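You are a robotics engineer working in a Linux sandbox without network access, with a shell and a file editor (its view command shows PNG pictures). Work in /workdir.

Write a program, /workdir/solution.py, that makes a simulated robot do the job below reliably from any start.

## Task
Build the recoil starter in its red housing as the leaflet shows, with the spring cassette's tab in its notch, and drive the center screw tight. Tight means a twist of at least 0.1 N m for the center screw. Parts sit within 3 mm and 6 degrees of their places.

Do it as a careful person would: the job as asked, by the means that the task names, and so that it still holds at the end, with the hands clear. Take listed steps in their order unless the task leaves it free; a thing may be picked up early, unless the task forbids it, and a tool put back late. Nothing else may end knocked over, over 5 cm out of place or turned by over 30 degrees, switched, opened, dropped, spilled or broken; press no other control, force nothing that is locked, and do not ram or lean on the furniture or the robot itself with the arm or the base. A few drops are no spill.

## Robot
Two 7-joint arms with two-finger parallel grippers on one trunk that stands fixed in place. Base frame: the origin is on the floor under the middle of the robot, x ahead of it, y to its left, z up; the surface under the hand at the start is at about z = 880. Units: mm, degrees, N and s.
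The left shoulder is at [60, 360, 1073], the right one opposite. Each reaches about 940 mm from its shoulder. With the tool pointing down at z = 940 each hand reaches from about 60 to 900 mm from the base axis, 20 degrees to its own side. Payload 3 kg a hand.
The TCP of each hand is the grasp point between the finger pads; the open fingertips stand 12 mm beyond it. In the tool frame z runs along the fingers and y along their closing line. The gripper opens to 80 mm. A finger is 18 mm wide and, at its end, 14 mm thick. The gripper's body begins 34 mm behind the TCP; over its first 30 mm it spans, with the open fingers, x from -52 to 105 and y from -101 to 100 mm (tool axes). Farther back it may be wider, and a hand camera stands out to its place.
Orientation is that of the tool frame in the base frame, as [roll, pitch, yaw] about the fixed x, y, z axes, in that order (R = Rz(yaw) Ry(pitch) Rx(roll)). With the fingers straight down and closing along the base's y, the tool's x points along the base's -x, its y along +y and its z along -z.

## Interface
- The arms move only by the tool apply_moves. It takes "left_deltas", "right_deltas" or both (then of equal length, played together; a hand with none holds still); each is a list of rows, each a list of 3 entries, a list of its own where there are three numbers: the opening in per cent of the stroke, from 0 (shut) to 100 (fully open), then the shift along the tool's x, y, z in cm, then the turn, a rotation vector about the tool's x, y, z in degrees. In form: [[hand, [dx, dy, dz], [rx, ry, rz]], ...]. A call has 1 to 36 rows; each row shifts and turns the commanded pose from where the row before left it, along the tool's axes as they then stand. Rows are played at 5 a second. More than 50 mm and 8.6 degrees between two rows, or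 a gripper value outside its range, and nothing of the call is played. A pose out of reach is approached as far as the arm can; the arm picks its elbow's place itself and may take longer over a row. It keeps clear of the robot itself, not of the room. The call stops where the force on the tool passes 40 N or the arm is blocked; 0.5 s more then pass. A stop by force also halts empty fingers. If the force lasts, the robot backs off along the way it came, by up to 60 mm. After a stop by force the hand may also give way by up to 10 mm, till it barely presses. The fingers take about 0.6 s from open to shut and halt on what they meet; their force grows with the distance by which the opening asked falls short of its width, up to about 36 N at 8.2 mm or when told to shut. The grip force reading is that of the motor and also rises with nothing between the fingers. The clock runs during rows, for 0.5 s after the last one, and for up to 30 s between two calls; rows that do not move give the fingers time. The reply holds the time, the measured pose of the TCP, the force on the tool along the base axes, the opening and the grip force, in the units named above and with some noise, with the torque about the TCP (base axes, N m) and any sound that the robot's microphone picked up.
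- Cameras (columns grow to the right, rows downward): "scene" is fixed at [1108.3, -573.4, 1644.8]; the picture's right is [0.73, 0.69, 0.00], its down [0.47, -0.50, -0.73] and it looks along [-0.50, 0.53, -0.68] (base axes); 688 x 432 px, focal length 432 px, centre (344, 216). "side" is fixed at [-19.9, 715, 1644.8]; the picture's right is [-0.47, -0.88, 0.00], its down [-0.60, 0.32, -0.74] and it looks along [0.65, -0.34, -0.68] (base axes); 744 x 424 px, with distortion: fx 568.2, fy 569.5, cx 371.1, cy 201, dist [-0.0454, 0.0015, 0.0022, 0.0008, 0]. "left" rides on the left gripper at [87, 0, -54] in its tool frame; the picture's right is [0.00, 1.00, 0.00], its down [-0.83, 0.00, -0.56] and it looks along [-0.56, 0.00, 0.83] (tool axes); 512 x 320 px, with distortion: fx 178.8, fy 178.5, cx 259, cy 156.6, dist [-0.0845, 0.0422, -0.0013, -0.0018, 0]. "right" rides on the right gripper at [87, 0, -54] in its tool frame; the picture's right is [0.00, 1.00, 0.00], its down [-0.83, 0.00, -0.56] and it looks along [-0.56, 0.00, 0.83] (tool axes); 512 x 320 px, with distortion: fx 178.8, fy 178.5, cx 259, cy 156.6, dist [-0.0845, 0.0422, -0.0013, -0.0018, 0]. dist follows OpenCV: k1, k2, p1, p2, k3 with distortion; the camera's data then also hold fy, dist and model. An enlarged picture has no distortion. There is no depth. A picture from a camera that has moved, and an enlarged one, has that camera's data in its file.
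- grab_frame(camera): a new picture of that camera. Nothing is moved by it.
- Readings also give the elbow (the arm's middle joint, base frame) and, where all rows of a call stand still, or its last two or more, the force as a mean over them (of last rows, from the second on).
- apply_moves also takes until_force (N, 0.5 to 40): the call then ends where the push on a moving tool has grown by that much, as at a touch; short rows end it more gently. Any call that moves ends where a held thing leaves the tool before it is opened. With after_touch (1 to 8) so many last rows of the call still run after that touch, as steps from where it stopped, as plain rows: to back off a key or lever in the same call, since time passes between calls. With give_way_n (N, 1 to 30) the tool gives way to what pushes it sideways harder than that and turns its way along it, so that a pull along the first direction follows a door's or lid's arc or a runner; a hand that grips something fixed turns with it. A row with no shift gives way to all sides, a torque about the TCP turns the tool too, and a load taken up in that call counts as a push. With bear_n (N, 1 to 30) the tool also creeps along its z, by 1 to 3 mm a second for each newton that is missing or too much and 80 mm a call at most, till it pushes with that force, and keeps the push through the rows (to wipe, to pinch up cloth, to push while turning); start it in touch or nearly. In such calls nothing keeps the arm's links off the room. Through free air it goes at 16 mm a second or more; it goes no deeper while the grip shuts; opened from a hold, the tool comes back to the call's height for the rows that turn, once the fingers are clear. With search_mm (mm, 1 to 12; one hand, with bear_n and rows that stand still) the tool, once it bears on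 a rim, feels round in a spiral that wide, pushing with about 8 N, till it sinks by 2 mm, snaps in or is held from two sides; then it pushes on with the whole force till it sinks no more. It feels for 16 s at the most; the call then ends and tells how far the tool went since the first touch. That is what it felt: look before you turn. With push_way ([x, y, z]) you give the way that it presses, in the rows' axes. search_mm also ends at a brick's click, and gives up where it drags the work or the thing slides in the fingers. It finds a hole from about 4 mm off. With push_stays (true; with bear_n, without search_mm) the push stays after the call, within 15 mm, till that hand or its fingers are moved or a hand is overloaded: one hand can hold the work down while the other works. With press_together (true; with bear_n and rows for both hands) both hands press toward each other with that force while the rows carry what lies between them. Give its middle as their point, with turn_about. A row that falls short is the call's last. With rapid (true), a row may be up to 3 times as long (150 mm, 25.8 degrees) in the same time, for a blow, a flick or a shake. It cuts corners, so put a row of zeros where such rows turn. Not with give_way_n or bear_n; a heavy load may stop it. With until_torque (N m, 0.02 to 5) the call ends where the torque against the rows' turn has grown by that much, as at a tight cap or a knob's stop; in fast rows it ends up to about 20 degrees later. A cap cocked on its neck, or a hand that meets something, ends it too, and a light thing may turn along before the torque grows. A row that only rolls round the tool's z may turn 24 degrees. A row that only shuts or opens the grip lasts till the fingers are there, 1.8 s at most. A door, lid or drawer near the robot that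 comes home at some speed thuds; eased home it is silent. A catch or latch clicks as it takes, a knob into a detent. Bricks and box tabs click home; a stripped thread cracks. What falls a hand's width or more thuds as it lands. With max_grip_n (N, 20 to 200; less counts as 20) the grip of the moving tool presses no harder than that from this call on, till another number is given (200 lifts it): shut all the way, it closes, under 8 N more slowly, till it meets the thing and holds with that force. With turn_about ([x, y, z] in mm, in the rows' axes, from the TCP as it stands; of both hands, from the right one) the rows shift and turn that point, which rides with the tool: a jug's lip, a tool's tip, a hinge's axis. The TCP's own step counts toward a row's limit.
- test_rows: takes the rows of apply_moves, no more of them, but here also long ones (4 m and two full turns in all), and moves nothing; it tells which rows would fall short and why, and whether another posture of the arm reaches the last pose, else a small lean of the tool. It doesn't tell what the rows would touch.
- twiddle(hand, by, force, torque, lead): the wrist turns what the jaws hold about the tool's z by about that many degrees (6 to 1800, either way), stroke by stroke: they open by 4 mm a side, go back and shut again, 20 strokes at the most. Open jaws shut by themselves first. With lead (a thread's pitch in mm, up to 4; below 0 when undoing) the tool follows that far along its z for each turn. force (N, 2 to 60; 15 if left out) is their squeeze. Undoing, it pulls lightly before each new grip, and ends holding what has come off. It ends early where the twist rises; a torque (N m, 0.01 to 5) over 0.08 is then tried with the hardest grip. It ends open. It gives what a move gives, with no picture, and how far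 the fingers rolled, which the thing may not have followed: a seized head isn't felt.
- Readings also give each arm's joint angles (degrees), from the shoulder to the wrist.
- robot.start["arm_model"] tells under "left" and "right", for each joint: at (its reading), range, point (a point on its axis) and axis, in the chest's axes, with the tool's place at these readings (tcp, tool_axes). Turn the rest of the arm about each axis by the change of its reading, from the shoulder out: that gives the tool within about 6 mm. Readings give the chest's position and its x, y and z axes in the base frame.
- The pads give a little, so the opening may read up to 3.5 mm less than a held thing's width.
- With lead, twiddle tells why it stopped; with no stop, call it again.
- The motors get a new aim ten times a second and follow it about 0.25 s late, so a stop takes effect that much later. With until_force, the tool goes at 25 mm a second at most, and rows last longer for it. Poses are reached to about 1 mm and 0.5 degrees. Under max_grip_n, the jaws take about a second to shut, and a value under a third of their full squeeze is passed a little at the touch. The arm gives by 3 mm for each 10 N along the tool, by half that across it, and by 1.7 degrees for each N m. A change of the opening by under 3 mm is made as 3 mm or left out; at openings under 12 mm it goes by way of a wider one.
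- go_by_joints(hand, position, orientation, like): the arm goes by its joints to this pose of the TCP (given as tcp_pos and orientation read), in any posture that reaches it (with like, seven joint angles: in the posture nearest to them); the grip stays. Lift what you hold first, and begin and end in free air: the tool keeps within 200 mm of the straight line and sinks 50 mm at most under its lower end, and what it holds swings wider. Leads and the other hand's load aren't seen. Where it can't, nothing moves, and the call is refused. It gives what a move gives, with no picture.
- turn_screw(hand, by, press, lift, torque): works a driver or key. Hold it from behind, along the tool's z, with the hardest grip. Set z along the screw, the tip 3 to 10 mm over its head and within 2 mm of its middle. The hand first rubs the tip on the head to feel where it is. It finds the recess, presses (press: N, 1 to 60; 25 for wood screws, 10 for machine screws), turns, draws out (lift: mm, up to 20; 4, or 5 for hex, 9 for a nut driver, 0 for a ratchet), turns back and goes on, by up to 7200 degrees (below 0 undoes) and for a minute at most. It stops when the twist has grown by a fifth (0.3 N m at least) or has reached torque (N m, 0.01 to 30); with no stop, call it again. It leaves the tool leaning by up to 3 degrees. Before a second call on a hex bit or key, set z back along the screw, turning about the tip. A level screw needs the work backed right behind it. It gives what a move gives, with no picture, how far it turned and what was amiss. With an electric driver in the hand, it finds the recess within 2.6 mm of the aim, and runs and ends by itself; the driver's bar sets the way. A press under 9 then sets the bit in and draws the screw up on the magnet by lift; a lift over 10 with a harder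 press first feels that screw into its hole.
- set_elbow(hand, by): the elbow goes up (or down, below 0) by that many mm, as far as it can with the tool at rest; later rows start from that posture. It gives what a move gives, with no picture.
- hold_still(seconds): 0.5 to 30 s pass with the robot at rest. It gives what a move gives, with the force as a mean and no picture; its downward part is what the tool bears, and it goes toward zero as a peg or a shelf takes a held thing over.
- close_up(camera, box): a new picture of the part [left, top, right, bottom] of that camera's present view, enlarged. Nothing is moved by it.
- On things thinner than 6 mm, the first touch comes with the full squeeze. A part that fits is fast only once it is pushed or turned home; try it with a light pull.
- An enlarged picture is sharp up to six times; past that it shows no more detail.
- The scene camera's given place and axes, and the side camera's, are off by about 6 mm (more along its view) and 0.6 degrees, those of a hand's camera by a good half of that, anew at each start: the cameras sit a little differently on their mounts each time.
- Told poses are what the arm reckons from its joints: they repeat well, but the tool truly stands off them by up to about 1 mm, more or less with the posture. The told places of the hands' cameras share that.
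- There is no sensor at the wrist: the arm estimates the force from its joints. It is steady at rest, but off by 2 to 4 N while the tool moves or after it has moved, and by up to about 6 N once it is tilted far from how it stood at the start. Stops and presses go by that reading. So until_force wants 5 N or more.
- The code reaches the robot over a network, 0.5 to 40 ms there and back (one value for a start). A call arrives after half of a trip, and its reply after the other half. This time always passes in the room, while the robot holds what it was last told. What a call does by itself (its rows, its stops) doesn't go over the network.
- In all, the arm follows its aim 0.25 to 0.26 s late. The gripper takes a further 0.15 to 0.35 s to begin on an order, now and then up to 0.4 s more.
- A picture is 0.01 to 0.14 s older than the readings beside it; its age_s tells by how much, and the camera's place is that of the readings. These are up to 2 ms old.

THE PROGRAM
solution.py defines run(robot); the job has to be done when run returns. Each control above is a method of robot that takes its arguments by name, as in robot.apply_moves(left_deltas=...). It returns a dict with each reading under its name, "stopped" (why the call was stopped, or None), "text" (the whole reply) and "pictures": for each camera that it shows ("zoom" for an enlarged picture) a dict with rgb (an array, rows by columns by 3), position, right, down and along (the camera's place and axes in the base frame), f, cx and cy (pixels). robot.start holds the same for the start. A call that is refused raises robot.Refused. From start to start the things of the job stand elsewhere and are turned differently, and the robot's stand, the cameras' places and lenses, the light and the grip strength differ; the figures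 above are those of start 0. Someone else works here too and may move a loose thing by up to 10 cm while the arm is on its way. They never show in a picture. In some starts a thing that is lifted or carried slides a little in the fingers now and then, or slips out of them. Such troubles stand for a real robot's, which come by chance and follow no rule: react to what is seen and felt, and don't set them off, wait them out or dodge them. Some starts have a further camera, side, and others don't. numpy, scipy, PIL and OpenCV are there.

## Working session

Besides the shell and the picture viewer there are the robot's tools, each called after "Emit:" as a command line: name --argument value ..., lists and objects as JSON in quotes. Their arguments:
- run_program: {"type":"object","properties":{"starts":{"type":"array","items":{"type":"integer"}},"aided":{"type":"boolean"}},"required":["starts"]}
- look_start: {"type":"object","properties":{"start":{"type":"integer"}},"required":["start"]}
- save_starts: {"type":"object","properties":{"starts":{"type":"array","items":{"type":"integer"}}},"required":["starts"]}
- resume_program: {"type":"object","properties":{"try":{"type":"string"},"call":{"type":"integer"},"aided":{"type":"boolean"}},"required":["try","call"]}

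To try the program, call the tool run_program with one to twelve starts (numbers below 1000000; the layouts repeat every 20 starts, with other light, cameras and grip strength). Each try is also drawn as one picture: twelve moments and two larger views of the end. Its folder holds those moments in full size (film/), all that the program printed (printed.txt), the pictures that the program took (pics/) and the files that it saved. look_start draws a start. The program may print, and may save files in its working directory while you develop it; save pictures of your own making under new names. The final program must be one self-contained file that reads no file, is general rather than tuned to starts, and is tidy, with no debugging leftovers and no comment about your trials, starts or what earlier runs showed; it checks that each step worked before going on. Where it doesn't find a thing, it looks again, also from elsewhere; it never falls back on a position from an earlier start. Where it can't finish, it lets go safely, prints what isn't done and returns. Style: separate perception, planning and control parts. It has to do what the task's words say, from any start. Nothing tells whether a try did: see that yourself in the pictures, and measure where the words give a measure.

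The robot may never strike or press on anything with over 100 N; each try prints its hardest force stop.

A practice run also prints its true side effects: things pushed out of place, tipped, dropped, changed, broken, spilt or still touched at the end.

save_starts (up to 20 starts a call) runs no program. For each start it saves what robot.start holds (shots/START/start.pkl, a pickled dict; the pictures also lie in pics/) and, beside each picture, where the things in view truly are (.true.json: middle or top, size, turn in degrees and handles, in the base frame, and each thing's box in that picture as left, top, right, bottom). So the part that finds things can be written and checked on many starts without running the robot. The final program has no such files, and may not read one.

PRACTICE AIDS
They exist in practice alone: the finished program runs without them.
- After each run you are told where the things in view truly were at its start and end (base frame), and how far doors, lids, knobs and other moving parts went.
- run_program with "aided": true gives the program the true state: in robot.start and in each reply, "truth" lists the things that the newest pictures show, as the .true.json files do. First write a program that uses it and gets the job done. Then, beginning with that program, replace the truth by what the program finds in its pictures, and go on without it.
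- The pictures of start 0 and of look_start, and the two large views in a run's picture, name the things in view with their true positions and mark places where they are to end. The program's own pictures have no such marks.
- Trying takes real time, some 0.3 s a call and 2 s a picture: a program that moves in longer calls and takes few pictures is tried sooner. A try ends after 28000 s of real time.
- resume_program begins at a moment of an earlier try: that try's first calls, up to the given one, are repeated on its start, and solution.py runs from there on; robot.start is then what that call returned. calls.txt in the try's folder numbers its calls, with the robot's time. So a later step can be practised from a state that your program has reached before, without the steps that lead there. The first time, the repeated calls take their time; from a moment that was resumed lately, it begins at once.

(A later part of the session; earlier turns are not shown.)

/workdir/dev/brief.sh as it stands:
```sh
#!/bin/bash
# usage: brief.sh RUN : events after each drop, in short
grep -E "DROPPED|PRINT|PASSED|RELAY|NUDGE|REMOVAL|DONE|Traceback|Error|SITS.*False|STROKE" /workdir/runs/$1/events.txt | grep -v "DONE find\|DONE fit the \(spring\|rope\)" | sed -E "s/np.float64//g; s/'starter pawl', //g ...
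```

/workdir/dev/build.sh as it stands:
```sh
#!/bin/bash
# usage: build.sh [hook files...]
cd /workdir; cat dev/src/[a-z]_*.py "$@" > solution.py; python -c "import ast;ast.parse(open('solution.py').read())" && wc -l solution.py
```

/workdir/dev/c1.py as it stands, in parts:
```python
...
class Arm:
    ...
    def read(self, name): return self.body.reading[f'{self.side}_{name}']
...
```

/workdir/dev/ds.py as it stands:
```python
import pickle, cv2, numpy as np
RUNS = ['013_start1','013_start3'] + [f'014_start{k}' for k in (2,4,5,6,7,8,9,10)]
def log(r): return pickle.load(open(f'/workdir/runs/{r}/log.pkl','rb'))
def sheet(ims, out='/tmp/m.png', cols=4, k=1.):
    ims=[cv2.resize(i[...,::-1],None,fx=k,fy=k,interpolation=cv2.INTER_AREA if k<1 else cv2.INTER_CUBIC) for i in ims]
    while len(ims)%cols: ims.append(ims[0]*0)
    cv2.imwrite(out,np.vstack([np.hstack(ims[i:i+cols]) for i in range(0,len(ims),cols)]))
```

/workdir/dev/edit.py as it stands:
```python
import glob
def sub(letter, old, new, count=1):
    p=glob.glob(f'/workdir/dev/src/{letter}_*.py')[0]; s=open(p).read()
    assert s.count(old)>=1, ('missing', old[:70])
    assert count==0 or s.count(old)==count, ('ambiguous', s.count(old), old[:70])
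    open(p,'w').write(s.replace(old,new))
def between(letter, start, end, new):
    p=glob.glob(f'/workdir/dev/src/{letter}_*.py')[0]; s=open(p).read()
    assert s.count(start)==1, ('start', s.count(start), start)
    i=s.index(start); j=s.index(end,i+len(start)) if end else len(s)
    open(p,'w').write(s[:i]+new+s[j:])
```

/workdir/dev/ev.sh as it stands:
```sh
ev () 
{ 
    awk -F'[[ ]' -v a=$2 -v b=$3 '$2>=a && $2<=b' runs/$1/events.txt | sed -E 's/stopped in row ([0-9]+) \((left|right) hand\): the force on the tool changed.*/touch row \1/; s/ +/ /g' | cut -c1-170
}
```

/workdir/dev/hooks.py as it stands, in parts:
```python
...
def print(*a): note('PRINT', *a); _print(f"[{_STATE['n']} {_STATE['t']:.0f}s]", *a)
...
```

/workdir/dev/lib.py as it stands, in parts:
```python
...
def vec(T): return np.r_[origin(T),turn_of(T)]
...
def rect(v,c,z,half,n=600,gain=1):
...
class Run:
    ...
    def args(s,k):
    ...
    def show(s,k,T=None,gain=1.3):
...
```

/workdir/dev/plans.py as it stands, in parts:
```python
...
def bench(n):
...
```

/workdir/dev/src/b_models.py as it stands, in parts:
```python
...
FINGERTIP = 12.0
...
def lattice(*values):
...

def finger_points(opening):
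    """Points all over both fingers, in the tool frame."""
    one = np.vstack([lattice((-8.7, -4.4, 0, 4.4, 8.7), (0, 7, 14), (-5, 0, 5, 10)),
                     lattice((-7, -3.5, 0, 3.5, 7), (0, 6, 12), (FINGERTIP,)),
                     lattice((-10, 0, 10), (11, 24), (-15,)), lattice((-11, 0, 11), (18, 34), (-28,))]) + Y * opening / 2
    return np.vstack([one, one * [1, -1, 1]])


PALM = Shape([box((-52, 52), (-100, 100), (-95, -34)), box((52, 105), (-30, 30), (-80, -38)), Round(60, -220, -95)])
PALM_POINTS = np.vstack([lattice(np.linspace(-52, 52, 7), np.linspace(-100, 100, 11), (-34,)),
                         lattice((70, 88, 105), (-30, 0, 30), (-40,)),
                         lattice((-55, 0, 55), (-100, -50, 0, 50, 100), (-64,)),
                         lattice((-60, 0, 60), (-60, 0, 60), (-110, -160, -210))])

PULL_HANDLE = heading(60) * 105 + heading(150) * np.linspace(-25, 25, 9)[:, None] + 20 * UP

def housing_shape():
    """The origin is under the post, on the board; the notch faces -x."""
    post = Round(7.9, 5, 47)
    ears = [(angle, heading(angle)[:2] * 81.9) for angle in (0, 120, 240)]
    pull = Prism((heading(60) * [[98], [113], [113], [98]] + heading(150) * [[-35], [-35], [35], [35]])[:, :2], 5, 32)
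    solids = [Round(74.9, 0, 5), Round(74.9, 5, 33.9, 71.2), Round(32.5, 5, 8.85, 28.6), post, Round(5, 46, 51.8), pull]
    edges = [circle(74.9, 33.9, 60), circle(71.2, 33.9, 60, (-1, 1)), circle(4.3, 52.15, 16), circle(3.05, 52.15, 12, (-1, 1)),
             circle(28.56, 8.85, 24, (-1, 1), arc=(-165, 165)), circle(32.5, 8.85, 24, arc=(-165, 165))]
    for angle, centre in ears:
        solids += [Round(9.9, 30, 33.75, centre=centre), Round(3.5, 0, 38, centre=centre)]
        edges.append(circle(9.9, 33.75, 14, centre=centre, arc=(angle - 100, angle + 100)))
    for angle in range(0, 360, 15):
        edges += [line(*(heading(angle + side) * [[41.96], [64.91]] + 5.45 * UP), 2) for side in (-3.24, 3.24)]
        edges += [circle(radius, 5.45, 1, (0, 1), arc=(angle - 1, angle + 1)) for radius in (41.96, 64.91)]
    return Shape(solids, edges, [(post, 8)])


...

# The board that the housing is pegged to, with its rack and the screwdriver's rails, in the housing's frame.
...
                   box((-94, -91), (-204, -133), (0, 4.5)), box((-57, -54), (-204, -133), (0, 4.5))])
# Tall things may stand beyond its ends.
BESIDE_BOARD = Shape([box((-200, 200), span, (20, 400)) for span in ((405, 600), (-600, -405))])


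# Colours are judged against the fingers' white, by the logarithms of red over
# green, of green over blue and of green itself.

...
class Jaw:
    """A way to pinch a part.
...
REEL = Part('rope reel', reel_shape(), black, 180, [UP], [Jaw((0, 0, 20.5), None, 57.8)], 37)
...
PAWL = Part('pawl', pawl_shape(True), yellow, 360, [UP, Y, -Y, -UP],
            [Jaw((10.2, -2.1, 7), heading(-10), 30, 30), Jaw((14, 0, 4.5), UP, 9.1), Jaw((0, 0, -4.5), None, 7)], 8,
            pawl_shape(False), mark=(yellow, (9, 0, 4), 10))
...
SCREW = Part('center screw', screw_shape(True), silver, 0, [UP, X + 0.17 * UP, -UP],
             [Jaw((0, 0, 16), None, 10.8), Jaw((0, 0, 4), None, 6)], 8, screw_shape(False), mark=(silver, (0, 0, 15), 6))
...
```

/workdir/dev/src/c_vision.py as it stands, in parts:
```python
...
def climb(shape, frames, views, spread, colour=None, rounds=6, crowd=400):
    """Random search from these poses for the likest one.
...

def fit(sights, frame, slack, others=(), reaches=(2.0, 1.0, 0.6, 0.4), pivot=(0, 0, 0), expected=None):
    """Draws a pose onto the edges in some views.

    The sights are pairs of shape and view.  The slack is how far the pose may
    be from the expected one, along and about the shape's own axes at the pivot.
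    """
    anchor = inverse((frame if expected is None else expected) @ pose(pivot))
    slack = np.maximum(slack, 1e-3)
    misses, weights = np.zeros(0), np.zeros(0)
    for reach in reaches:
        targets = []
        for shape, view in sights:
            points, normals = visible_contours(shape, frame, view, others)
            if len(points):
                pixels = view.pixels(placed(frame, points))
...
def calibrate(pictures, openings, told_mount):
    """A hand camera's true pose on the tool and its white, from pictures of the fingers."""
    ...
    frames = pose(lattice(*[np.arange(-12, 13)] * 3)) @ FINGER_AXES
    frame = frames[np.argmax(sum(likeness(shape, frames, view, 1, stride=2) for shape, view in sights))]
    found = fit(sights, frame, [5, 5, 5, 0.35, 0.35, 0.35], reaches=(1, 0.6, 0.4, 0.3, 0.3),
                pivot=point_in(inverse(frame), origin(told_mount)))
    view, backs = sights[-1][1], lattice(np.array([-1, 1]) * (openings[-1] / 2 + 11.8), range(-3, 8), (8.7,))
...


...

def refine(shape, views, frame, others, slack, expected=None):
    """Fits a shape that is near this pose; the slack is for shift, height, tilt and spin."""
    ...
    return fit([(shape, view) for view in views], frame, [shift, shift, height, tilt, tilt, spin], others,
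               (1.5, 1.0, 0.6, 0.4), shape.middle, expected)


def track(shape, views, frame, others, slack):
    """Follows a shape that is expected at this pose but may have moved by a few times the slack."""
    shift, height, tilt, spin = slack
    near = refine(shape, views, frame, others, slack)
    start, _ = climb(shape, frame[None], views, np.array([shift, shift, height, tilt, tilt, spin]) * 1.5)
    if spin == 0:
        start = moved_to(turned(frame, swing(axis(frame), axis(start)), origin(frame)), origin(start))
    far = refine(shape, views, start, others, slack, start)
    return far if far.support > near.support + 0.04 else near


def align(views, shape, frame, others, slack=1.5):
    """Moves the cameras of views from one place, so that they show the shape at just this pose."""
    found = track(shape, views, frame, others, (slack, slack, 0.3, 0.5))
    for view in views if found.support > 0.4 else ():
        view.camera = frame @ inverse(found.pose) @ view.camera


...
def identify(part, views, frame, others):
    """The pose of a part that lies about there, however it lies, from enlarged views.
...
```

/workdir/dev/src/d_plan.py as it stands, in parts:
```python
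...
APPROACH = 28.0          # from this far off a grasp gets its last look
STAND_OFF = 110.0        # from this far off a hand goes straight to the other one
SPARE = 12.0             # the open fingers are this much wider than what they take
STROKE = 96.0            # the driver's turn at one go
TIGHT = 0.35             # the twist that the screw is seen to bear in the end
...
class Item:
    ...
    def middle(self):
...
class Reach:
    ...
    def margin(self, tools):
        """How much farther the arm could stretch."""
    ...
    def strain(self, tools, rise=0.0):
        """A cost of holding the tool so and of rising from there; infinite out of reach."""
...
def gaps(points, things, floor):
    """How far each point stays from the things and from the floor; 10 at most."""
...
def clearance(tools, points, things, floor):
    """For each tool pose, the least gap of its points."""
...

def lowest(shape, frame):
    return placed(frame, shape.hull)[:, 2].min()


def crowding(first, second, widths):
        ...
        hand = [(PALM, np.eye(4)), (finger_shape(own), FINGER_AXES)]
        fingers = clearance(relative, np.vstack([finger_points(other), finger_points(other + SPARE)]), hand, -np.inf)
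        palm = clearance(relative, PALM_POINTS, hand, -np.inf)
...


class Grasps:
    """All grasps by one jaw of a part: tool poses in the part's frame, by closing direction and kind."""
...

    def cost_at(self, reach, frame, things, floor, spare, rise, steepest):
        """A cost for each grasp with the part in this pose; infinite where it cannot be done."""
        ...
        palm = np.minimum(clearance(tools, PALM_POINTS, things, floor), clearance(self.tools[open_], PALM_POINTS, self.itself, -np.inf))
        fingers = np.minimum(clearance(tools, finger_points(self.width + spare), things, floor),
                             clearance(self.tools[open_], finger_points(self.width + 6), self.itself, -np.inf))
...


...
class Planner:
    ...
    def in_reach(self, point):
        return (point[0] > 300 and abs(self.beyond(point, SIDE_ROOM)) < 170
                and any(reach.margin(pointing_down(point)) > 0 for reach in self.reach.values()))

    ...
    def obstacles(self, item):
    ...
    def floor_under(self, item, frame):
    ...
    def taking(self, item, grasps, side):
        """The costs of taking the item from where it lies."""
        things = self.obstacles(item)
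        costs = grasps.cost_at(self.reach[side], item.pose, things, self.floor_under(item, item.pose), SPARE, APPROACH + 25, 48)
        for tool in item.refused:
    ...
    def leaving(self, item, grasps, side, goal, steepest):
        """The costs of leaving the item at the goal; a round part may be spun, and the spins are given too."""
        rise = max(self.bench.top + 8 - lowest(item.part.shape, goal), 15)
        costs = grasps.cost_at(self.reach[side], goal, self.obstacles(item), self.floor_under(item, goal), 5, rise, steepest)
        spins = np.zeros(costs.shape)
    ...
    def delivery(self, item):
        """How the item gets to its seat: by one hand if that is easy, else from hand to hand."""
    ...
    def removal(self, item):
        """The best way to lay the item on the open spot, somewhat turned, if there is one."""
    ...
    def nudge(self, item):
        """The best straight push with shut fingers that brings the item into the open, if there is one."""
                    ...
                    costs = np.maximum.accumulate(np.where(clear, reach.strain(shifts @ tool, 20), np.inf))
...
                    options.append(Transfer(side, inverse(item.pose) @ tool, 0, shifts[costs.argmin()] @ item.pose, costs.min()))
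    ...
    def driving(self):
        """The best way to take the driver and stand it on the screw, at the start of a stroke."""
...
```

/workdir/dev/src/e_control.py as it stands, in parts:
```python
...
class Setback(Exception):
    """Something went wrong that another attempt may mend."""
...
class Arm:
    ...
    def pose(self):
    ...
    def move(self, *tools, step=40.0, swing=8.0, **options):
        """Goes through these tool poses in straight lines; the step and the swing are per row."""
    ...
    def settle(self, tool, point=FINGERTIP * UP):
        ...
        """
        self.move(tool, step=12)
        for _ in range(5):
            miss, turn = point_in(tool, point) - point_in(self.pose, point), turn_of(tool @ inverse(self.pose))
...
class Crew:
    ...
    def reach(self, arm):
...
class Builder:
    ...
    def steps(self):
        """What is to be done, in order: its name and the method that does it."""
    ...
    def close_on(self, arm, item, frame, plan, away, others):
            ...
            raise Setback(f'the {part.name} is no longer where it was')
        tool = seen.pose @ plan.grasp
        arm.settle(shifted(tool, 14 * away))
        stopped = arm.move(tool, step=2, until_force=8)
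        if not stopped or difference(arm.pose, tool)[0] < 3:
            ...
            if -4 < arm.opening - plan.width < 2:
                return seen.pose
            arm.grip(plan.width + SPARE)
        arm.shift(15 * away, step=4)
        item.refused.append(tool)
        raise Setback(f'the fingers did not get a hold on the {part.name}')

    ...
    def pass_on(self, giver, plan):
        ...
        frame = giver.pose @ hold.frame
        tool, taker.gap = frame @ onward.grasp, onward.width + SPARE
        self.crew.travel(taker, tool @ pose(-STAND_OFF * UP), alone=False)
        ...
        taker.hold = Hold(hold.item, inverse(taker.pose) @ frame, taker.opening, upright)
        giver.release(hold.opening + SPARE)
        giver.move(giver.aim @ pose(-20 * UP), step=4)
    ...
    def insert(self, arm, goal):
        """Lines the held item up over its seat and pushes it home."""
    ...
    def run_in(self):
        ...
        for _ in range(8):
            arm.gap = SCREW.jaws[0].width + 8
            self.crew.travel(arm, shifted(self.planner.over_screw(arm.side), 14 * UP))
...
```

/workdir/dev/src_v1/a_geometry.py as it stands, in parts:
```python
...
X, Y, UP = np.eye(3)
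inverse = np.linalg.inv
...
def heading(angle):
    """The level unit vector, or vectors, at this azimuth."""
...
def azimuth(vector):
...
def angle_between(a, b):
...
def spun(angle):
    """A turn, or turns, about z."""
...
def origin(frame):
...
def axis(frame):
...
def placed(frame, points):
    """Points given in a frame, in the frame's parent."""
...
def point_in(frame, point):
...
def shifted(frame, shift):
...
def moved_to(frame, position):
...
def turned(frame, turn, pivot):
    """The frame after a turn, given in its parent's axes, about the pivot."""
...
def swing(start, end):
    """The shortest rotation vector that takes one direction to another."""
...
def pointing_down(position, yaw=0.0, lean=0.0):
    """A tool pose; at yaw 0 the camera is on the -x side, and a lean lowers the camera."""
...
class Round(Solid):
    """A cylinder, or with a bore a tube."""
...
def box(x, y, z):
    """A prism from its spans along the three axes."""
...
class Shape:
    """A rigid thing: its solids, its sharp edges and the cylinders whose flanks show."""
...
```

```bash
cd /workdir; for r in 22 23 24 25; do echo "== $r"; dev/brief.sh 021_start$r 150; done; . dev/ev.sh; ev 021_start23 226 242 | grep -v "track.*identify" | cut -c1-250; grep RELAY runs/021_start23/events.txt | sed -n 2,3p
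```

```text
== 22
[174 262s] DONE fit the friction collar
[193 292s] DROPPED pawl [ 788.9 -133.9 971. ] [([784.0, -125.0, 893.0], 31.0, 90), ([772.0, -220.0, 902.0], -90.0, 0)]
[199 299s] RELAY pawl None 3.5s
[199 299s] REMOVAL pawl None 1.2s
[199 299s] NUDGE pawl ('right', 0, , 'cost', 20.4, 'goal', , 'twist', (-71.0)) 0.9s
[205 321s] PRINT the pawl had to be moved first.
[212 328s] RELAY pawl None 3.6s
[212 328s] REMOVAL pawl ('right', 9.1, , 'cost', 11.1, 'goal', , 'twist', (-13.0)) 1.7s
[231 364s] PRINT the pawl had to be moved first.
[236 368s] RELAY pawl ('left', 7, , 'cost', 20.6, 'goal', , 'twist', (-70.0), 'ONWARD', ('right', 30, , 'cost', 0.0, 'goal', , 'twist', (-56.0))) 4.2s
[249 402s] PRINT the pawl slipped out of the fingers.
[257 419s] RELAY pawl ('left', 7, , 'cost', 20.3, 'goal', , 'twist', (-70.0), 'ONWARD', ('right', 30, , 'cost', 0.0, 'goal', , 'twist', (-56.0))) 4.2s
[283 472s] PASSED right 28.8
[305 497s] DONE fit the pawl
[326 528s] DROPPED pawl [ 781.3 -167.2 971.7] [([765.0, -1.0, 927.0], 90.0, 0), ([799.0, -147.0, 893.0], -100.0, 90)]
[336 542s] RELAY pawl None 3.9s
[336 542s] REMOVAL pawl None 1.0s
[336 542s] NUDGE pawl ('right', 0, , 'cost', 23.7, 'goal', , 'twist', (-30.0)) 0.7s
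[343 562s] PRINT the pawl had to be moved first.
[370 598s] RELAY pawl ('right', 9.1, , 'cost', 22.4, 'goal', , 'twist', (11.0), 'ONWARD', ('left', 30, , 'cost', 0.0, 'goal', , 'twist', (-75.0))) 3.5
[401 646s] PASSED left 28.4
[425 675s] SITS pawl False 
[425 675s] PRINT the pawl does not sit in its place.
[457 717s] DONE fit the pawl
[495 766s] DONE fit the friction plate
[513 795s] PRINT the center screw slipped out of the fingers.
[532 822s] DROPPED center screw [ 751.5 -168.3 982.7] [('center screw', [739.0, -167.0, 893.0], -90.0, 78), ('cross screwdriver', [694.0, -248.0, 904.
[538 828s] RELAY center screw None 8.6s
[538 828s] REMOVAL center screw ('right', 10.8, , 'cost', 5.9, 'goal', , 'twist', (0.0)) 6.0s
[559 877s] PRINT the center screw had to be moved first.
[564 882s] RELAY center screw ('left', 6, , 'cost', 20.6, 'goal', , 'twist', (-69.0), 'ONWARD', ('right', 10.8, , 'cost', 0.0, 'goal', , 'twist', (20.
[596 954s] PASSED right 9.0
[624 985s] DONE fit the center screw
[671 1194s] DONE run the screw in
[718 1265s] STROKE True -0.34 [769.7 -20.9 961.9]
[719 1269s] DONE drive the screw tight
[732 1290s] DONE put the screwdriver back
[732 1290s] PRINT built
== 23
[191 286s] DONE fit the friction collar
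[210 316s] DROPPED pawl [ 771.2 -110.3 972.6] [([777.0, -110.0, 894.0], -100.0, 90), ([772.0, -220.0, 902.0], -90.0, 0)]
[216 323s] RELAY pawl None 3.8s
[216 323s] REMOVAL pawl None 1.5s
[216 323s] NUDGE pawl ('right', 0, , 'cost', 17.0, 'goal', , 'twist', (-69.0)) 0.9s
[226 350s] PRINT the pawl had to be moved first.
[233 357s] RELAY pawl ('right', 9.1, , 'cost', 24.9, 'goal', , 'twist', (14.0), 'ONWARD', ('left', 30, , 'cost', 0.0, 'goal', , 'twist', (-79.0))) 3.8
[242 373s] PRINT the right hand did not get to its place.
[247 380s] RELAY pawl ('right', 9.1, , 'cost', 23.4, 'goal', , 'twist', (14.0), 'ONWARD', ('left', 30, , 'cost', 0.0, 'goal', , 'twist', (-79.0))) 3.7
[256 396s] PRINT the right hand did not get to its place.
[261 403s] RELAY pawl ('right', 9.1, , 'cost', 23.3, 'goal', , 'twist', (14.0), 'ONWARD', ('left', 30, , 'cost', 0.0, 'goal', , 'twist', (-78.0))) 3.7
[270 419s] PRINT the right hand did not get to its place.
[275 427s] RELAY pawl ('right', 9.1, , 'cost', 25.2, 'goal', , 'twist', (14.0), 'ONWARD', ('left', 30, , 'cost', 0.0, 'goal', , 'twist', (-78.0))) 3.7
[284 443s] PRINT the right hand did not get to its place.
[289 450s] RELAY pawl ('right', 9.1, , 'cost', 24.2, 'goal', , 'twist', (14.0), 'ONWARD', ('left', 30, , 'cost', 0.0, 'goal', , 'twist', (-79.0))) 3.7
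[298 466s] PRINT the right hand did not get to its place.
[298 466s] PRINT STOPPED too many attempts went wrong
== 24
[171 263s] DONE fit the friction collar
[191 292s] DROPPED pawl [ 773.6 -125.1 971.9] [([776.0, -117.0, 893.0], -20.0, 90), ([772.0, -220.0, 902.0], -90.0, 0)]
[197 298s] RELAY pawl ('right', 7, , 'cost', 21.9, 'goal', , 'twist', (-77.0), 'ONWARD', ('left', 30, , 'cost', 0.0, 'goal', , 'twist', (-74.0))) 4.3s
[227 348s] PASSED left 28.9
[247 375s] DONE fit the pawl
[265 406s] DROPPED pawl [ 784.2 -114.4 971.3] [([770.0, -40.0, 927.0], -91.0, 0), ([773.0, -113.0, 893.0], 82.0, 90)]
[271 412s] RELAY pawl None 3.8s
[271 412s] REMOVAL pawl ('right', 9.1, , 'cost', 11.3, 'goal', , 'twist', (-6.0)) 1.6s
[289 446s] PRINT the pawl had to be moved first.
[295 455s] RELAY pawl ('left', 7, , 'cost', 20.9, 'goal', , 'twist', (-70.0), 'ONWARD', ('right', 30, , 'cost', 0.0, 'goal', , 'twist', (-57.0))) 4.6s
[327 515s] PASSED right 28.5
[350 541s] DONE fit the pawl
[380 582s] DONE fit the friction plate
[401 612s] DROPPED center screw [ 773.9 -177.5 983.6] [('center screw', [773.0, -177.0, 911.0], -90.0, 0), ('cross screwdriver', [694.0, -248.0, 904.0
[437 656s] DONE fit the center screw
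[476 865s] DONE run the screw in
[493 889s] PRINT the fingers did not get a hold on the screwdriver.
[565 984s] STROKE True -0.29 [769.7 -19.6 962.3]
[566 987s] DONE drive the screw tight
[582 1011s] DONE put the screwdriver back
[582 1011s] PRINT built
== 25
[178 263s] DONE fit the friction collar
[199 297s] DROPPED pawl [766. -74. 971.7] [([762.0, -76.0, 919.0], 28.0, 18), ([772.0, -220.0, 902.0], -90.0, 0)]
[205 302s] RELAY pawl None 6.4s
[205 302s] REMOVAL pawl None 7.1s
[205 302s] NUDGE pawl None 1.0s
[205 302s] PRINT STOPPED the pawl cannot be taken as it lies
[226 350s] PRINT Trying again: the pawl had to be moved first.
[229 353s] guess pawl 62 [([700.0, -120.0, 894.0], 90, 0.53), ([829.0, -269.0, 903.0], 0, 0.39), ([817.0, -305.0, 890.0], 0, 0.36)] 0.7s
[233 357s] #73 identify pawl examine sup 0.91 [699.2, -119.6, 895.6, 67.9, 70.5, 68.8] d [-0.3 0.6 2. -1.4 0. 2.1] 1.7s
[233 357s] plan pawl None 1.0s
[233 357s] RELAY pawl ('right', 9.1, [14.0, 8.0, 4.5, 90.0, 0.0, 0.0], 'cost', 24.9, 'goal', [544.0, 0.1, 980.4, -1.1, -49.7, -170.1], 'twist', np.float64(14.0), 'ONWARD'
[236 367s] #74 track pawl close_on sup 0.99 [698.5, -119.9, 894.9, 68.8, 69.6, 69.5] d [-0.7 -0.4 -0.7 1.1 -0.1 -0.4] 0.1s
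[238 369s] ! apply_moves ['stops so far: 1, the hardest at 53 N', 'stopped in row 2 (right hand): the force on the tool passed its limit at 53 N (the readings are from af
[239 370s] ! apply_moves ['stops so far: 1, the hardest at 53 N']
[240 371s] ! apply_moves ['stops so far: 2, the hardest at 53 N', 'stopped in row 2 (right hand): the force on the tool passed its limit at 45 N (the readings are from af
[241 372s] ! apply_moves ['stops so far: 2, the hardest at 53 N']
[242 373s] ! apply_moves ['stops so far: 3, the hardest at 53 N', 'stopped in row 2 (right hand): the force on the tool passed its limit at 45 N (the readings are from af
[242 373s] PRINT Trying again: the right hand did not get to its place.
[233 357s] RELAY pawl ('right', 9.1, [14.0, 8.0, 4.5, 90.0, 0.0, 0.0], 'cost', 24.9, 'goal', [544.0, 0.1, 980.4, -1.1, -49.7, -170.1], 'twist', np.float64(14.0), 'ONWARD', ('left', 30, [9.0, -8.7, 14.3, -102.4, 122.0, 22.7], 'cost', 0.0, 'goal', [777.2, -1.3, 927.8, 0.5, 0.3, -179.6], 'twist', np.float64(-79.0))) 3.8s
[247 380s] RELAY pawl ('right', 9.1, [14.0, 8.0, 4.5, 90.0, 0.0, 0.0], 'cost', 23.4, 'goal', [544.0, 0.1, 980.4, -1.1, -49.7, -170.1], 'twist', np.float64(14.0), 'ONWARD', ('left', 30, [9.0, -8.7, 14.3, -102.4, 122.0, 22.7], 'cost', 0.0, 'goal', [777.2, -1.3, 927.8, 0.5, 0.3, -179.6], 'twist', np.float64(-79.0))) 3.7s
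```

```bash
cd /workdir && . dev/ev.sh; ev 021_start22 236 257 | grep -v "track.*identify" | cut -c1-200;  ev 021_start22 343 426 | grep -v "track.*identify\|settled\|align" | cut -c1-150; ev 021_start22 505 519 | grep -v "track.*identify" | cut -c1-200; cat > /tmp/t4.py <<'E'
exec(open('/workdir/dev/lib.py').read())
R=Run('021_start25'); ks=[k for k,f in enumerate(R.fits) if f['kind']=='identify']; ims=R.show(ks[-1]); print(R.fits[ks[-1]]['support'],vec(R.fits[ks[-1]]['pose']))
sheet(ims,cols=2,k=1)
E
OMP_NUM_THREADS=1 python /tmp/t4.py
```

```text
[236 368s] #70 identify pawl examine sup 0.93 [538.7, -8.8, 883.5, -84.9, -37.4, 42.1] d [ 0.5 -0.1 -0.2 0.3 0.2 0.3] 1.7s
[236 368s] plan pawl None 3.7s
[236 368s] RELAY pawl ('left', 7, [-0.0, -9.5, -10.5, -69.3, 69.3, 69.3], 'cost', 20.6, 'goal', [543.7, 0.1, 981.8, -7.9, 58.0, -170.2], 'twist', np.float64(-70.0), 'ONWA
[240 389s] #71 track pawl close_on sup 0.96 [539.3, -8.0, 884.3, -85.0, -37.0, 42.1] d [ 0.5 0.9 0.9 -0.2 0.2 -0.2] 0.1s
[243 392s] settled [ 0.1 0.1 -0.4] [ 0. -0.1 -0. ]
[246 397s] grip 5.4
[249 402s] ! apply_moves ['stopped in row 9 (left hand): the held thing left the tool; the commanded pose is now the measured one']
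[249 402s] PRINT Trying again: the pawl slipped out of the fingers.
[252 411s] guess pawl 63 [([559.0, 64.0, 895.0], 0, 0.6)] 0.2s
[257 419s] #74 identify pawl examine sup 0.95 [552.4, 55.6, 883.2, -85.9, -32.8, 35.5] d [ -6.8 -8.1 -11.5 82.3 -94. -124.8] 1.6s
[257 419s] plan pawl None 3.5s
[257 419s] RELAY pawl ('left', 7, [-0.0, -9.5, -10.5, -69.3, 69.3, 69.3], 'cost', 20.3, 'goal', [543.7, 0.1, 981.8, -7.9, 58.0, -170.2], 'twist', np.float64(-70.0), 'ONWA
[343 562s] PRINT Trying again: the pawl had to be moved first.
[346 565s] guess pawl 83 [([849.0, -162.0, 900.0], 0, 0.59), ([977.0, -146.0, 899.0], 90, 0.46), ([828.0, -319.0, 880.0], 0, 0.42)] 1.0s
[350 569s] #94 identify pawl examine sup 0.24 [834.7, -316.3, 868.5, -73.1, -116.4, -78.0] d [ 6.6 3. -11.1 -64.6 109.5 58.3] 1.6s
[354 575s] #97 identify pawl examine sup 0.31 [853.6, -281.2, 887.7, 0.0, 0.0, 176.5] d [ 12.3 -7.1 -14. -0. -0. -129. ] 1.6s
[356 579s] guess pawl 88 [([843.0, -162.0, 897.0], 0, 0.54), ([827.0, -274.0, 902.0], 0, 0.4), ([820.0, -309.0, 886.0], 0, 0.36)] 0.5s
[360 584s] #100 identify pawl examine sup 0.27 [822.3, -284.9, 888.4, -0.0, 0.0, 25.7] d [ -4.3 -10.9 -13.4 -0. 0. 133.8] 1.5s
[364 590s] #103 identify pawl examine sup 0.09 [821.5, -304.4, 885.3, -52.4, 23.1, 44.0] d [ 1.6 4.6 -0.6 -53.3 -19.5 -36.7] 1.5s
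[366 593s] guess pawl 93 [([833.0, -161.0, 886.0], 0, 0.44), ([831.0, -320.0, 889.0], 0, 0.4), ([857.0, -158.0, 879.0], 0, 0.39)] 0.6s
[370 598s] #106 identify pawl examine sup 0.92 [833.0, -159.7, 893.1, -89.2, 12.3, -7.3] d [ 0. 0.9 7.2 -89.2 12.3 -7.3] 1.5s
[370 598s] plan pawl None 0.3s
[370 598s] RELAY pawl ('right', 9.1, [12.4, -9.4, 4.5, 10.7, 122.0, 122.0], 'cost', 22.4, 'goal', [542.9, 0.1, 979.0, -32.7, 0.0, 8.9], 'twist', np.fl
[373 606s] #107 track pawl close_on sup 0.94 [833.1, -159.8, 893.0, -89.1, 12.6, -7.3] d [ 0.2 -0. -0.1 0.2 0.2 -0.2] 0.1s
[382 616s] grip 7.9
[387 625s] #108 track pawl measure_held sup 0.97 [543.6, -0.0, 978.5, -32.8, 0.1, 9.1] d [ 0.2 -0.1 0.3 -0.1 0.3 0.2] 0.1s
[391 631s] #109 track pawl close_on sup 0.92 [542.8, 0.3, 979.1, -32.7, 0.1, 8.8] d [-0.8 0.3 0.6 0.1 -0.1 -0.3] 0.1s
[398 640s] grip 28.4
[401 646s] PASSED left 28.4
[407 653s] #110 track pawl measure_held sup 0.97 [759.6, -39.6, 941.4, -0.1, -0.1, 0.4] d [-0.1 -0.2 0.3 -0.2 0. -0.2] 0.2s
[407 653s] #111 track rope reel refit_base sup 0.80 [767.7, -19.0, 903.6, -0.5, -0.4, -174.0] d [-0.6 1. -0.3 -0.3 0.3 5. ] 0.2s
[414 662s] ! apply_moves ["touch row 10
[415 663s] INSERTED pawl [-2.8 0.5 2.2] [0.4, -1.7, -0.4]
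[425 675s] #114 track rope reel refit_base sup 0.78 [766.7, -19.6, 903.7, 0.2, 0.5, -172.3] d [-1. -0.6 0.1 0.3 -0.1 1.8] 0.4s
[425 675s] #115 track pawl* inspect sup 0.97 [757.9, -38.7, 926.3, 0.3, -0.0, 0.5] d [ 0. -0. -2.4 0.6 -0.2 0.4] 0.2s
[425 675s] SITS pawl False [-3.1, 1.3, 0.0, -0.0, 0.1, -7.3]
[425 675s] PRINT Trying again: the pawl does not sit in its place.
[508 788s] settled [ 0.5 -0.5 -0.3] [-0.2 0.1 -0.1]
[511 793s] grip 9.7
[513 795s] ! apply_moves ['stopped in row 1 (right hand): the held thing left the tool; the commanded pose is now the measured one']
[513 795s] PRINT Trying again: the center screw slipped out of the fingers.
[516 798s] guess center screw 128 [([772.0, -270.0, 887.0], 0, 0.62), ([693.0, -313.0, 908.0], 80, 0.31), ([693.0, -303.0, 906.0], 80, 0.24)] 0.3s
0.8366061664744907 [769.04 -84.81 915.48   6.67 -22.73 120.2 ]
```

View /tmp/m.png

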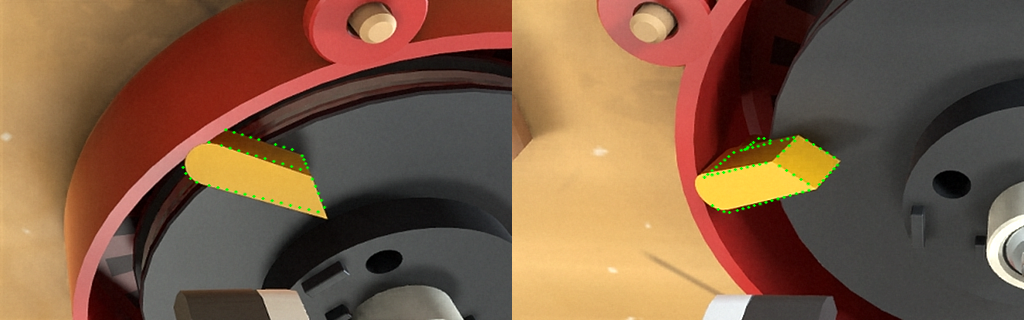

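```bash
cd /workdir && cat > /tmp/t4.py <<'E'
exec(open('/workdir/dev/lib.py').read())
R=Run('021_start22'); ims=R.show(111,gain=2)[1:]+R.show(114,gain=2)[::2]
for k in (111,114):
    s,V,fr,O=R.args(k)
    for a in range(-14,5,2):
        F=R.fits[k]['pose']@spun(a); f=refine(s,V,F,O,(1.5,1.5,.3,1.5)); print(k,a,round(f.support,3),azimuth(f.pose[:3,0]).round(1),end=' | ')
    print()
R=Run('021_start24'); k=[k for k,f in enumerate(R.fits) if f['name']=='rope reel' and f['caller']=='inspect'][0]; T=R.fits[k]['pose']; print(vec(T))
V=R.args(k)[1]
ims2=[rect(v,origin(T),origin(T)[2]+26.8,32,512,2.2) for v in V[::2]]+[rect(V[0],origin(T),origin(T)[2]+22.75,32,512,2.2)]
for im in ims2:
    for s in REEL.shape.solids[2:]:
        P=placed(T,np.c_[s.corners,0*s.corners[:,0]])-origin(T); cv2.polylines(im,[np.int32(np.c_[32-P[:,1],32-P[:,0]]*8)],True,(0,255,0))
from PIL import Image
Image.fromarray(np.vstack([np.hstack(ims),np.hstack(ims2)])).save('/tmp/m.png')
E
OMP_NUM_THREADS=1 python /tmp/t4.py
```

```text
111 -14 0.782 172.3 | 111 -12 0.779 174.1 | 111 -10 0.798 176.3 | 111 -8 0.769 177.7 | 111 -6 0.768 180.0 | 111 -4 0.782 -177.9 | 111 -2 0.801 -175.8 | 111 0 0.786 -173.9 | 111 2 0.792 -171.8 | 111 4 0.801 -169.7 | 
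114 -14 0.779 175.0 | 114 -12 0.793 175.5 | 114 -10 0.785 175.7 | 114 -8 0.774 175.9 | 114 -6 0.764 176.3 | 114 -4 0.78 -176.3 | 114 -2 0.777 -174.0 | 114 0 0.781 -171.9 | 114 2 0.798 -169.9 | 114 4 0.785 -169.0 | 
[768.3  -19.9  903.52   0.35  -0.15   0.51]
```

View /tmp/m.png

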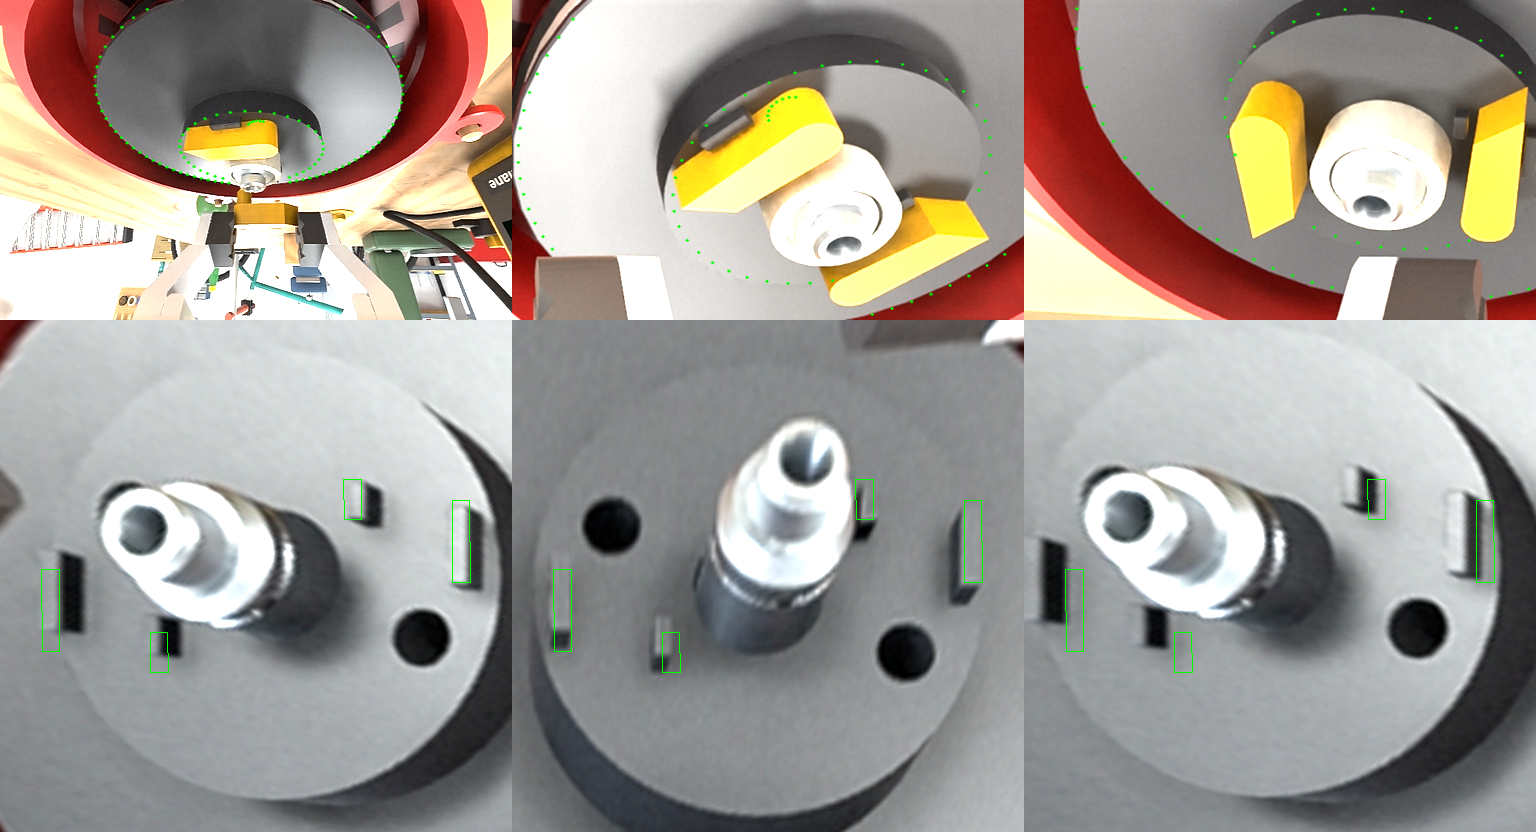

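```bash
cd /workdir && cat > /tmp/ed.py <<'E'
import sys; sys.path.insert(0,'/workdir/dev')
from edit import *
between('c','''def track(''','''def align(''','''def track(shape, views, frame, others, slack):
    """Follows a shape that is expected at this pose but may have moved by a few times the slack.

    A farther pose, and then a spun one, must each be clearly better to be believed.
    """
    shift, height, tilt, spin = slack
    far, _ = climb(shape, frame[None], views, np.array([shift, shift, height, tilt, tilt, spin]) * 1.5)
    straight = moved_to(turned(frame, swing(axis(frame), axis(far)), origin(frame)), origin(far))
    best = refine(shape, views, frame, others, slack)
    for start in (straight, far) if spin else (straight,):
        found = refine(shape, views, start, others, slack)
        best = found if found.support > best.support + 0.04 else best
    return best


''')
sub('c','''def refine(shape, views, frame, others, slack, expected=None):''','''def refine(shape, views, frame, others, slack):''')
sub('c','''(1.5, 1.0, 0.6, 0.4), shape.middle, expected)''','''(1.5, 1.0, 0.6, 0.4), shape.middle)''')
sub('c','''def fit(sights, frame, slack, others=(), reaches=(2.0, 1.0, 0.6, 0.4), pivot=(0, 0, 0), expected=None):''','''def fit(sights, frame, slack, others, reaches, pivot):''')
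sub('c','''be from the expected one, along''','''be from the given one, along''')
sub('c','''inverse((frame if expected is None else expected) @ pose(pivot))''','''inverse(frame @ pose(pivot))''')
sub('c','''[5, 5, 5, 0.35, 0.35, 0.35], reaches=(1, 0.6, 0.4, 0.3, 0.3),
                pivot=point_in(inverse(frame), origin(told_mount)))''','''[5, 5, 5, 0.35, 0.35, 0.35], [], (1, 0.6, 0.4, 0.3, 0.3),
                point_in(inverse(frame), origin(told_mount)))''')
between('b','''def finger_points(''','''PALM = Shape''','''def finger_points(opening):
    """Points all over both fingers, in the tool frame."""
    layers = [(7, 0, 12, FINGERTIP), *((8.7, 0, 14, z) for z in (10, 5, 0, -5)),
              (9.4, 9, 19, -10), (10, 11, 24, -15), (10.5, 14, 29, -21), (11, 18, 34, -28)]
    one = np.vstack([lattice(np.linspace(-half, half, 5), np.linspace(inner, outer, 3), (z,))
                     for half, inner, outer, z in layers]) + Y * opening / 2
    return np.vstack([one, one * [1, -1, 1]])


''')
sub('b','''PULL_HANDLE = heading''','''EARS = {angle: heading(angle)[:2] * 81.9 for angle in (0, 120, 240)}
PULL_HANDLE = heading''')
sub('b','''    ears = [(angle, heading(angle)[:2] * 81.9) for angle in (0, 120, 240)]
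''','')
sub('b','for angle, centre in ears:','for angle, centre in EARS.items():')
between('b','''# The board that the housing''','''# Colours are judged''','''# The board that the housing is pegged to, with its rack and the screwdriver's rails, in the housing's frame.
JOB_BOARD = Shape([box((-112, 112), (-345, 345), (-9, 0)), box((-18.5, 18.5), (-270.5, -129.5), (0, 13)),
                   box((-94, -91), (-204, -133), (0, 4.5)), box((-57, -54), (-204, -133), (0, 4.5))])
# A hand also keeps from under the housing's ears, and from beyond the board's ends, where tall things may stand.
KEEP_OUT = Shape([*(Round(10, 0, 34, centre=centre) for centre in EARS.values()),
                  *(box((-200, 200), span, (20, 400)) for span in ((405, 600), (-600, -405)))])


''')
sub('d','BESIDE_BOARD','KEEP_OUT')
sub('b','''Jaw((0, 0, -4.5), None, 7)], 8,''','''Jaw((0, 0, -4.5), None, 7),
             Jaw((10, 0, 6), Y, 8.8, cost=8)], 8,''')
sub('d','''reach.margin(pointing_down(point)) > 0 for''','''reach.margin(pointing_down(point)) > -40 for''')
sub('d','''                    costs = np.where(runs > 20, costs + drawback + abs(aside) / 2, np.inf)''','''                    costs += np.maximum(20 - reach.margin(shifts @ pointing_down(item.middle)), 0) / 4
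                    costs = np.where(runs > 20, costs + drawback + abs(aside) / 2, np.inf)''')
sub('e','''        self.move(tool, step=12)
        for _ in range(5):''','''        if self.move(tool, step=5, until_force=15):
            self.shift(5 * UP)
            raise Setback(f'the {self.side} hand met something')
        for _ in range(5):''')
sub('e','''        tool = seen.pose @ plan.grasp
        arm.settle''','''        tool = seen.pose @ plan.grasp
        item.refused.append(tool)
        arm.settle''')
sub('e','''                return seen.pose
''','''                item.refused.clear()
                return seen.pose
''')
sub('e','''        item.refused.append(tool)
        raise Setback(f'the fingers did''','''        raise Setback(f'the fingers did''')
E
python /tmp/ed.py; sed -i 's/expected=None//' dev/lib.py; cat > /tmp/t1.py <<'E'
__name__='x'
exec(open('/workdir/dev/plans.py').read())
def chain(b,it):
    P=Planner(start,b); out=''; t=time.time()
    for k in range(5):
        p=P.delivery(it)
        if p: out+=f' {"RELAY" if p.onward else "DIRECT"} {p.side} {p.width}>{p.onward and p.onward.width} {p.cost:.0f} {vec(p.grasp)}'; break
        p=P.removal(it)
        if p: out+=f' remove({p.width} {p.cost:.0f})'; it.pose=p.goal; continue
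        p=P.nudge(it)
        if p: out+=f' nudge({p.cost:.0f})->{origin(p.goal)[:2].round()}'; it.pose=p.goal; continue
        out+=' STUCK'; break
    print(it.part.name,out,'%.0fs'%(time.time()-t),flush=True)
for n in range(7):
    b=bench(n); chain(b,b.steps[n])
p=Planner(start,bench(7)).driving(); print(p.side,vec(p.grasp),p.cost)
for T in (pose([769.04,-84.81,915.48],[6.67,-22.73,120.2]),pose([699.2,-119.6,893.6],[67.9,70.5,68.8]),pose([779,-147,910],[0,0,0])@Run('020_start23').fits[100]['pose']*0+identify(*Run('020_start23').args(100)).pose):
    b=bench(3); b.steps[3].pose=T; chain(b,b.steps[3])
E
OMP_NUM_THREADS=1 python /tmp/t1.py
```

```text
spring cassette  DIRECT left 56>None 10 [ -0.59   0.59  17.46  67.11 162.01  -2.93] 4s
rope reel  DIRECT left 57.8>None 3 [ -0.67   0.18  28.47  22.85 173.54  -1.  ] 7s
friction collar  DIRECT right 22.9>None 3 [  0.    0.   14.5   0.  180.    0. ] 4s
pawl  DIRECT right 30>None 6 [  10.2    -2.1    13.5   115.7  -137.89   -0.  ] 4s
pawl  DIRECT right 30>None 7 [ 10.2   -2.1   13.5  137.89 115.7    0.  ] 4s
friction plate  DIRECT right 25.8>None 3 [  0.   0.  17.   0. 180.   0.] 6s
center screw  DIRECT right 10.8>None 2 [  0.    0.   22.5   0.  180.    0. ] 8s
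right [   6.91   -0.    169.88 -163.14    0.     76.07] 12.856089391752358
pawl  STUCK 28s
pawl  nudge(9)->[630. -80.] RELAY left 7>30 17 [  0.     9.5  -10.5   69.28  69.28 -69.28] 25s
pawl  remove(7 12) remove(7 7) remove(7 7) remove(7 7) remove(7 7) 133s
```

```bash
cd /workdir && cat > /tmp/t2.py <<'E'
__name__='x'
exec(open('/workdir/dev/plans.py').read())
b=bench(3); it=b.steps[3]; it.pose=pose([769.04,-84.81,915.48],[6.67,-22.73,120.2]); P=Planner(start,b)
print(axis(it.pose), placed(it.pose,[[0,0,0],[0,0,9],[25,-4,0],[25,-4,9]]), gaps(placed(it.pose,PAWL.shape.hull),P.obstacles(it),889).min())
g=Grasps(PAWL,PAWL.jaws[3]); T=(it.pose@g.tools).reshape(-1,4,4); G=g.tools.reshape(-1,4,4); tilt=angle_between(axis(T),-UP); ok=tilt<30; T=T[ok]; G=G[ok]; th=P.obstacles(it)
names=[n for n in 'housing cassette reel collar pawl2 plate screw driver board keep'.split()]
f=np.array([clearance(T,finger_points(8.8+12),[t],880) for t in th]); s=clearance(G,finger_points(14.8),g.itself,-np.inf); pm=clearance(T,PALM_POINTS,th,889); st=P.reach['right'].strain(T,53)
for k in np.argsort(-f.min(0))[:8]: print(vec(G[k]),tilt[ok][k].round(),f[:4,k],s[k].round(1),pm[k].round(1),st[k])
E
OMP_NUM_THREADS=1 python /tmp/t2.py
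```

```text
[-0.07 -0.33  0.94] [[769.04 -84.81 915.48]
 [768.37 -87.74 923.96]
 [759.09 -62.58 922.38]
 [758.42 -65.51 930.86]] -0.6452343465160766
[  19.45    0.     12.07   -0.   -155.     -0.  ] 17.0 [-1.15 10.   -0.97 10.  ] 2.9 10.0 0.5137185312956483
[ 19.45   0.    12.07 175.73   0.   -38.96] 17.0 [-1.15 10.   -0.97 10.  ] 2.9 10.0 0.44605538274172274
[ 18.89   0.    12.87 177.27   0.   -31.26] 15.0 [-1.17 10.    0.09 10.  ] 2.9 10.0 0.4219148681450167
[  18.89    0.     12.87   -0.   -160.     -0.  ] 15.0 [-1.17 10.    0.09 10.  ] 2.9 10.0 0.5403214980338163
[  9.3    0.    13.97   0.   175.     0.  ] 23.0 [-1.22 10.    2.35 10.  ] 2.8 5.8 0.6715869290072811
[  9.3    0.    13.97 179.83   0.     7.85] 23.0 [-1.22 10.    2.35 10.  ] 2.8 5.8 0.31935079220992657
[  18.25    0.     13.62   -0.   -165.     -0.  ] 14.0 [-1.24 10.    1.18 10.  ] 2.9 10.0 0.5668492943867175
[ 18.25   0.    13.62 178.46   0.   -23.49] 14.0 [-1.24 10.    1.18 10.  ] 2.9 10.0 0.39907197561758345
```

```bash
cd /workdir && cat > /tmp/ed.py <<'E'
import sys; sys.path.insert(0,'/workdir/dev')
from edit import *
sub('d','''SPARE = 12.0             # the open fingers are this much wider than what they take
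''','')
sub('d','''def lowest(shape, frame):''','''def open_for(width):
    """The opening with which the fingers go round something this wide."""
    return width + (12 if width > 20 else 8)


def lowest(shape, frame):''')
sub('d','finger_points(other + SPARE)','finger_points(open_for(other))')
sub('d','floor, spare, rise, steepest):','floor, opening, rise, steepest):')
sub('d','finger_points(self.width + spare)','finger_points(opening)')
sub('d','''        things = self.obstacles(item)
        costs = grasps.cost_at(self.reach[side], item.pose, things, self.floor_under(item, item.pose), SPARE, APPROACH + 25, 48)''','''        things, floor = self.obstacles(item), self.floor_under(item, item.pose)
        costs = grasps.cost_at(self.reach[side], item.pose, things, floor, open_for(grasps.width), APPROACH + 25, 48)''')
sub('d','''        costs = grasps.cost_at(self.reach[side], goal, self.obstacles(item), self.floor_under(item, goal), 5, rise, steepest)''','''        things, floor = self.obstacles(item), self.floor_under(item, goal)
        costs = grasps.cost_at(self.reach[side], goal, things, floor, grasps.width + 5, rise, steepest)''')
sub('e','plan.width + SPARE','open_for(plan.width)',0)
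sub('e','onward.width + SPARE','open_for(onward.width)')
sub('e','hold.opening + SPARE','open_for(plan.width)')
sub('e','SCREW.jaws[0].width + 8','open_for(SCREW.jaws[0].width)')
sub('b','Jaw((10, 0, 6), Y, 8.8, cost=8)','Jaw((13, 0, 6), Y, 8.6, cost=8)')
E
python /tmp/ed.py; grep -n SPARE dev/src/*; sed -i 's/^for n in range(7):/for n in ():/; s/,pose(\[779.*pose):$/):/' /tmp/t1.py; OMP_NUM_THREADS=1 python /tmp/t1.py; sed "s/{DROPS}/{'pawl', 'center screw', 'friction collar', 'friction plate'}/" dev/drops.py > /tmp/x.py; dev/build.sh dev/hooks.py /tmp/x.py
```

```text
right [   6.91   -0.    169.88 -163.14    0.     76.07] 12.856089391752358
pawl  STUCK 30s
pawl  nudge(9)->[630. -80.] RELAY left 7>30 17 [  0.     9.5  -10.5   69.28  69.28 -69.28] 27s
1969 solution.py
```

```bash
cd /workdir && sed -i 's/8.8+12/8.6+8/; s/14.8/14.6/' /tmp/t2.py && cat >> /tmp/t2.py <<'E'
c=P.taking(it,g,'right'); print(np.isfinite(c).sum(),c.min())
foot = np.array([*it.middle[:2], lowest(PAWL.shape, it.pose)]); goal=pose(P.open_spot, 40 * UP) @ shifted(it.pose, -foot)
l,_=P.leaving(it,g,'right',goal,48); print(np.isfinite(l).sum(),l.min(),(l+c).min())
E
OMP_NUM_THREADS=1 python /tmp/t2.py
```

```text
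[-0.07 -0.33  0.94] [[769.04 -84.81 915.48]
 [768.37 -87.74 923.96]
 [759.09 -62.58 922.38]
 [758.42 -65.51 930.86]] -0.6452343465160766
[ 14.3    0.    15.88   0.   170.     0.  ] 28.0 [-0.85 10.    2.98 10.  ] 2.8 3.2 0.6874598586093589
[ 14.3    0.    15.88 179.32   0.    15.69] 28.0 [-0.85 10.    2.98 10.  ] 2.8 3.2 0.3085618005089466
[ 15.26   0.    10.46 179.32   0.    15.69] 28.0 [-0.87 10.   -0.9  10.  ] 2.8 -0.7 0.3085618005089466
[ 15.26   0.    10.46   0.   170.     0.  ] 28.0 [-0.87 10.   -0.9  10.  ] 2.8 -0.7 0.6874598586093588
[ 17.52   0.    14.92 179.32   0.    15.69] 28.0 [-0.91 10.    2.44 10.  ] 2.8 2.1 0.31048591204415593
[ 17.52   0.    14.92   0.   170.     0.  ] 28.0 [-0.91 10.    2.44 10.  ] 2.8 2.1 0.6845953227810464
[ 15.16   0.    15.73   0.   175.     0.  ] 23.0 [-0.92 10.    3.13 10.  ] 2.8 6.8 0.665858458684573
[ 15.16   0.    15.73 179.83   0.     7.85] 23.0 [-0.92 10.    3.13 10.  ] 2.8 6.8 0.3233217423336408
0 inf
397 9.630385239203418 inf
```

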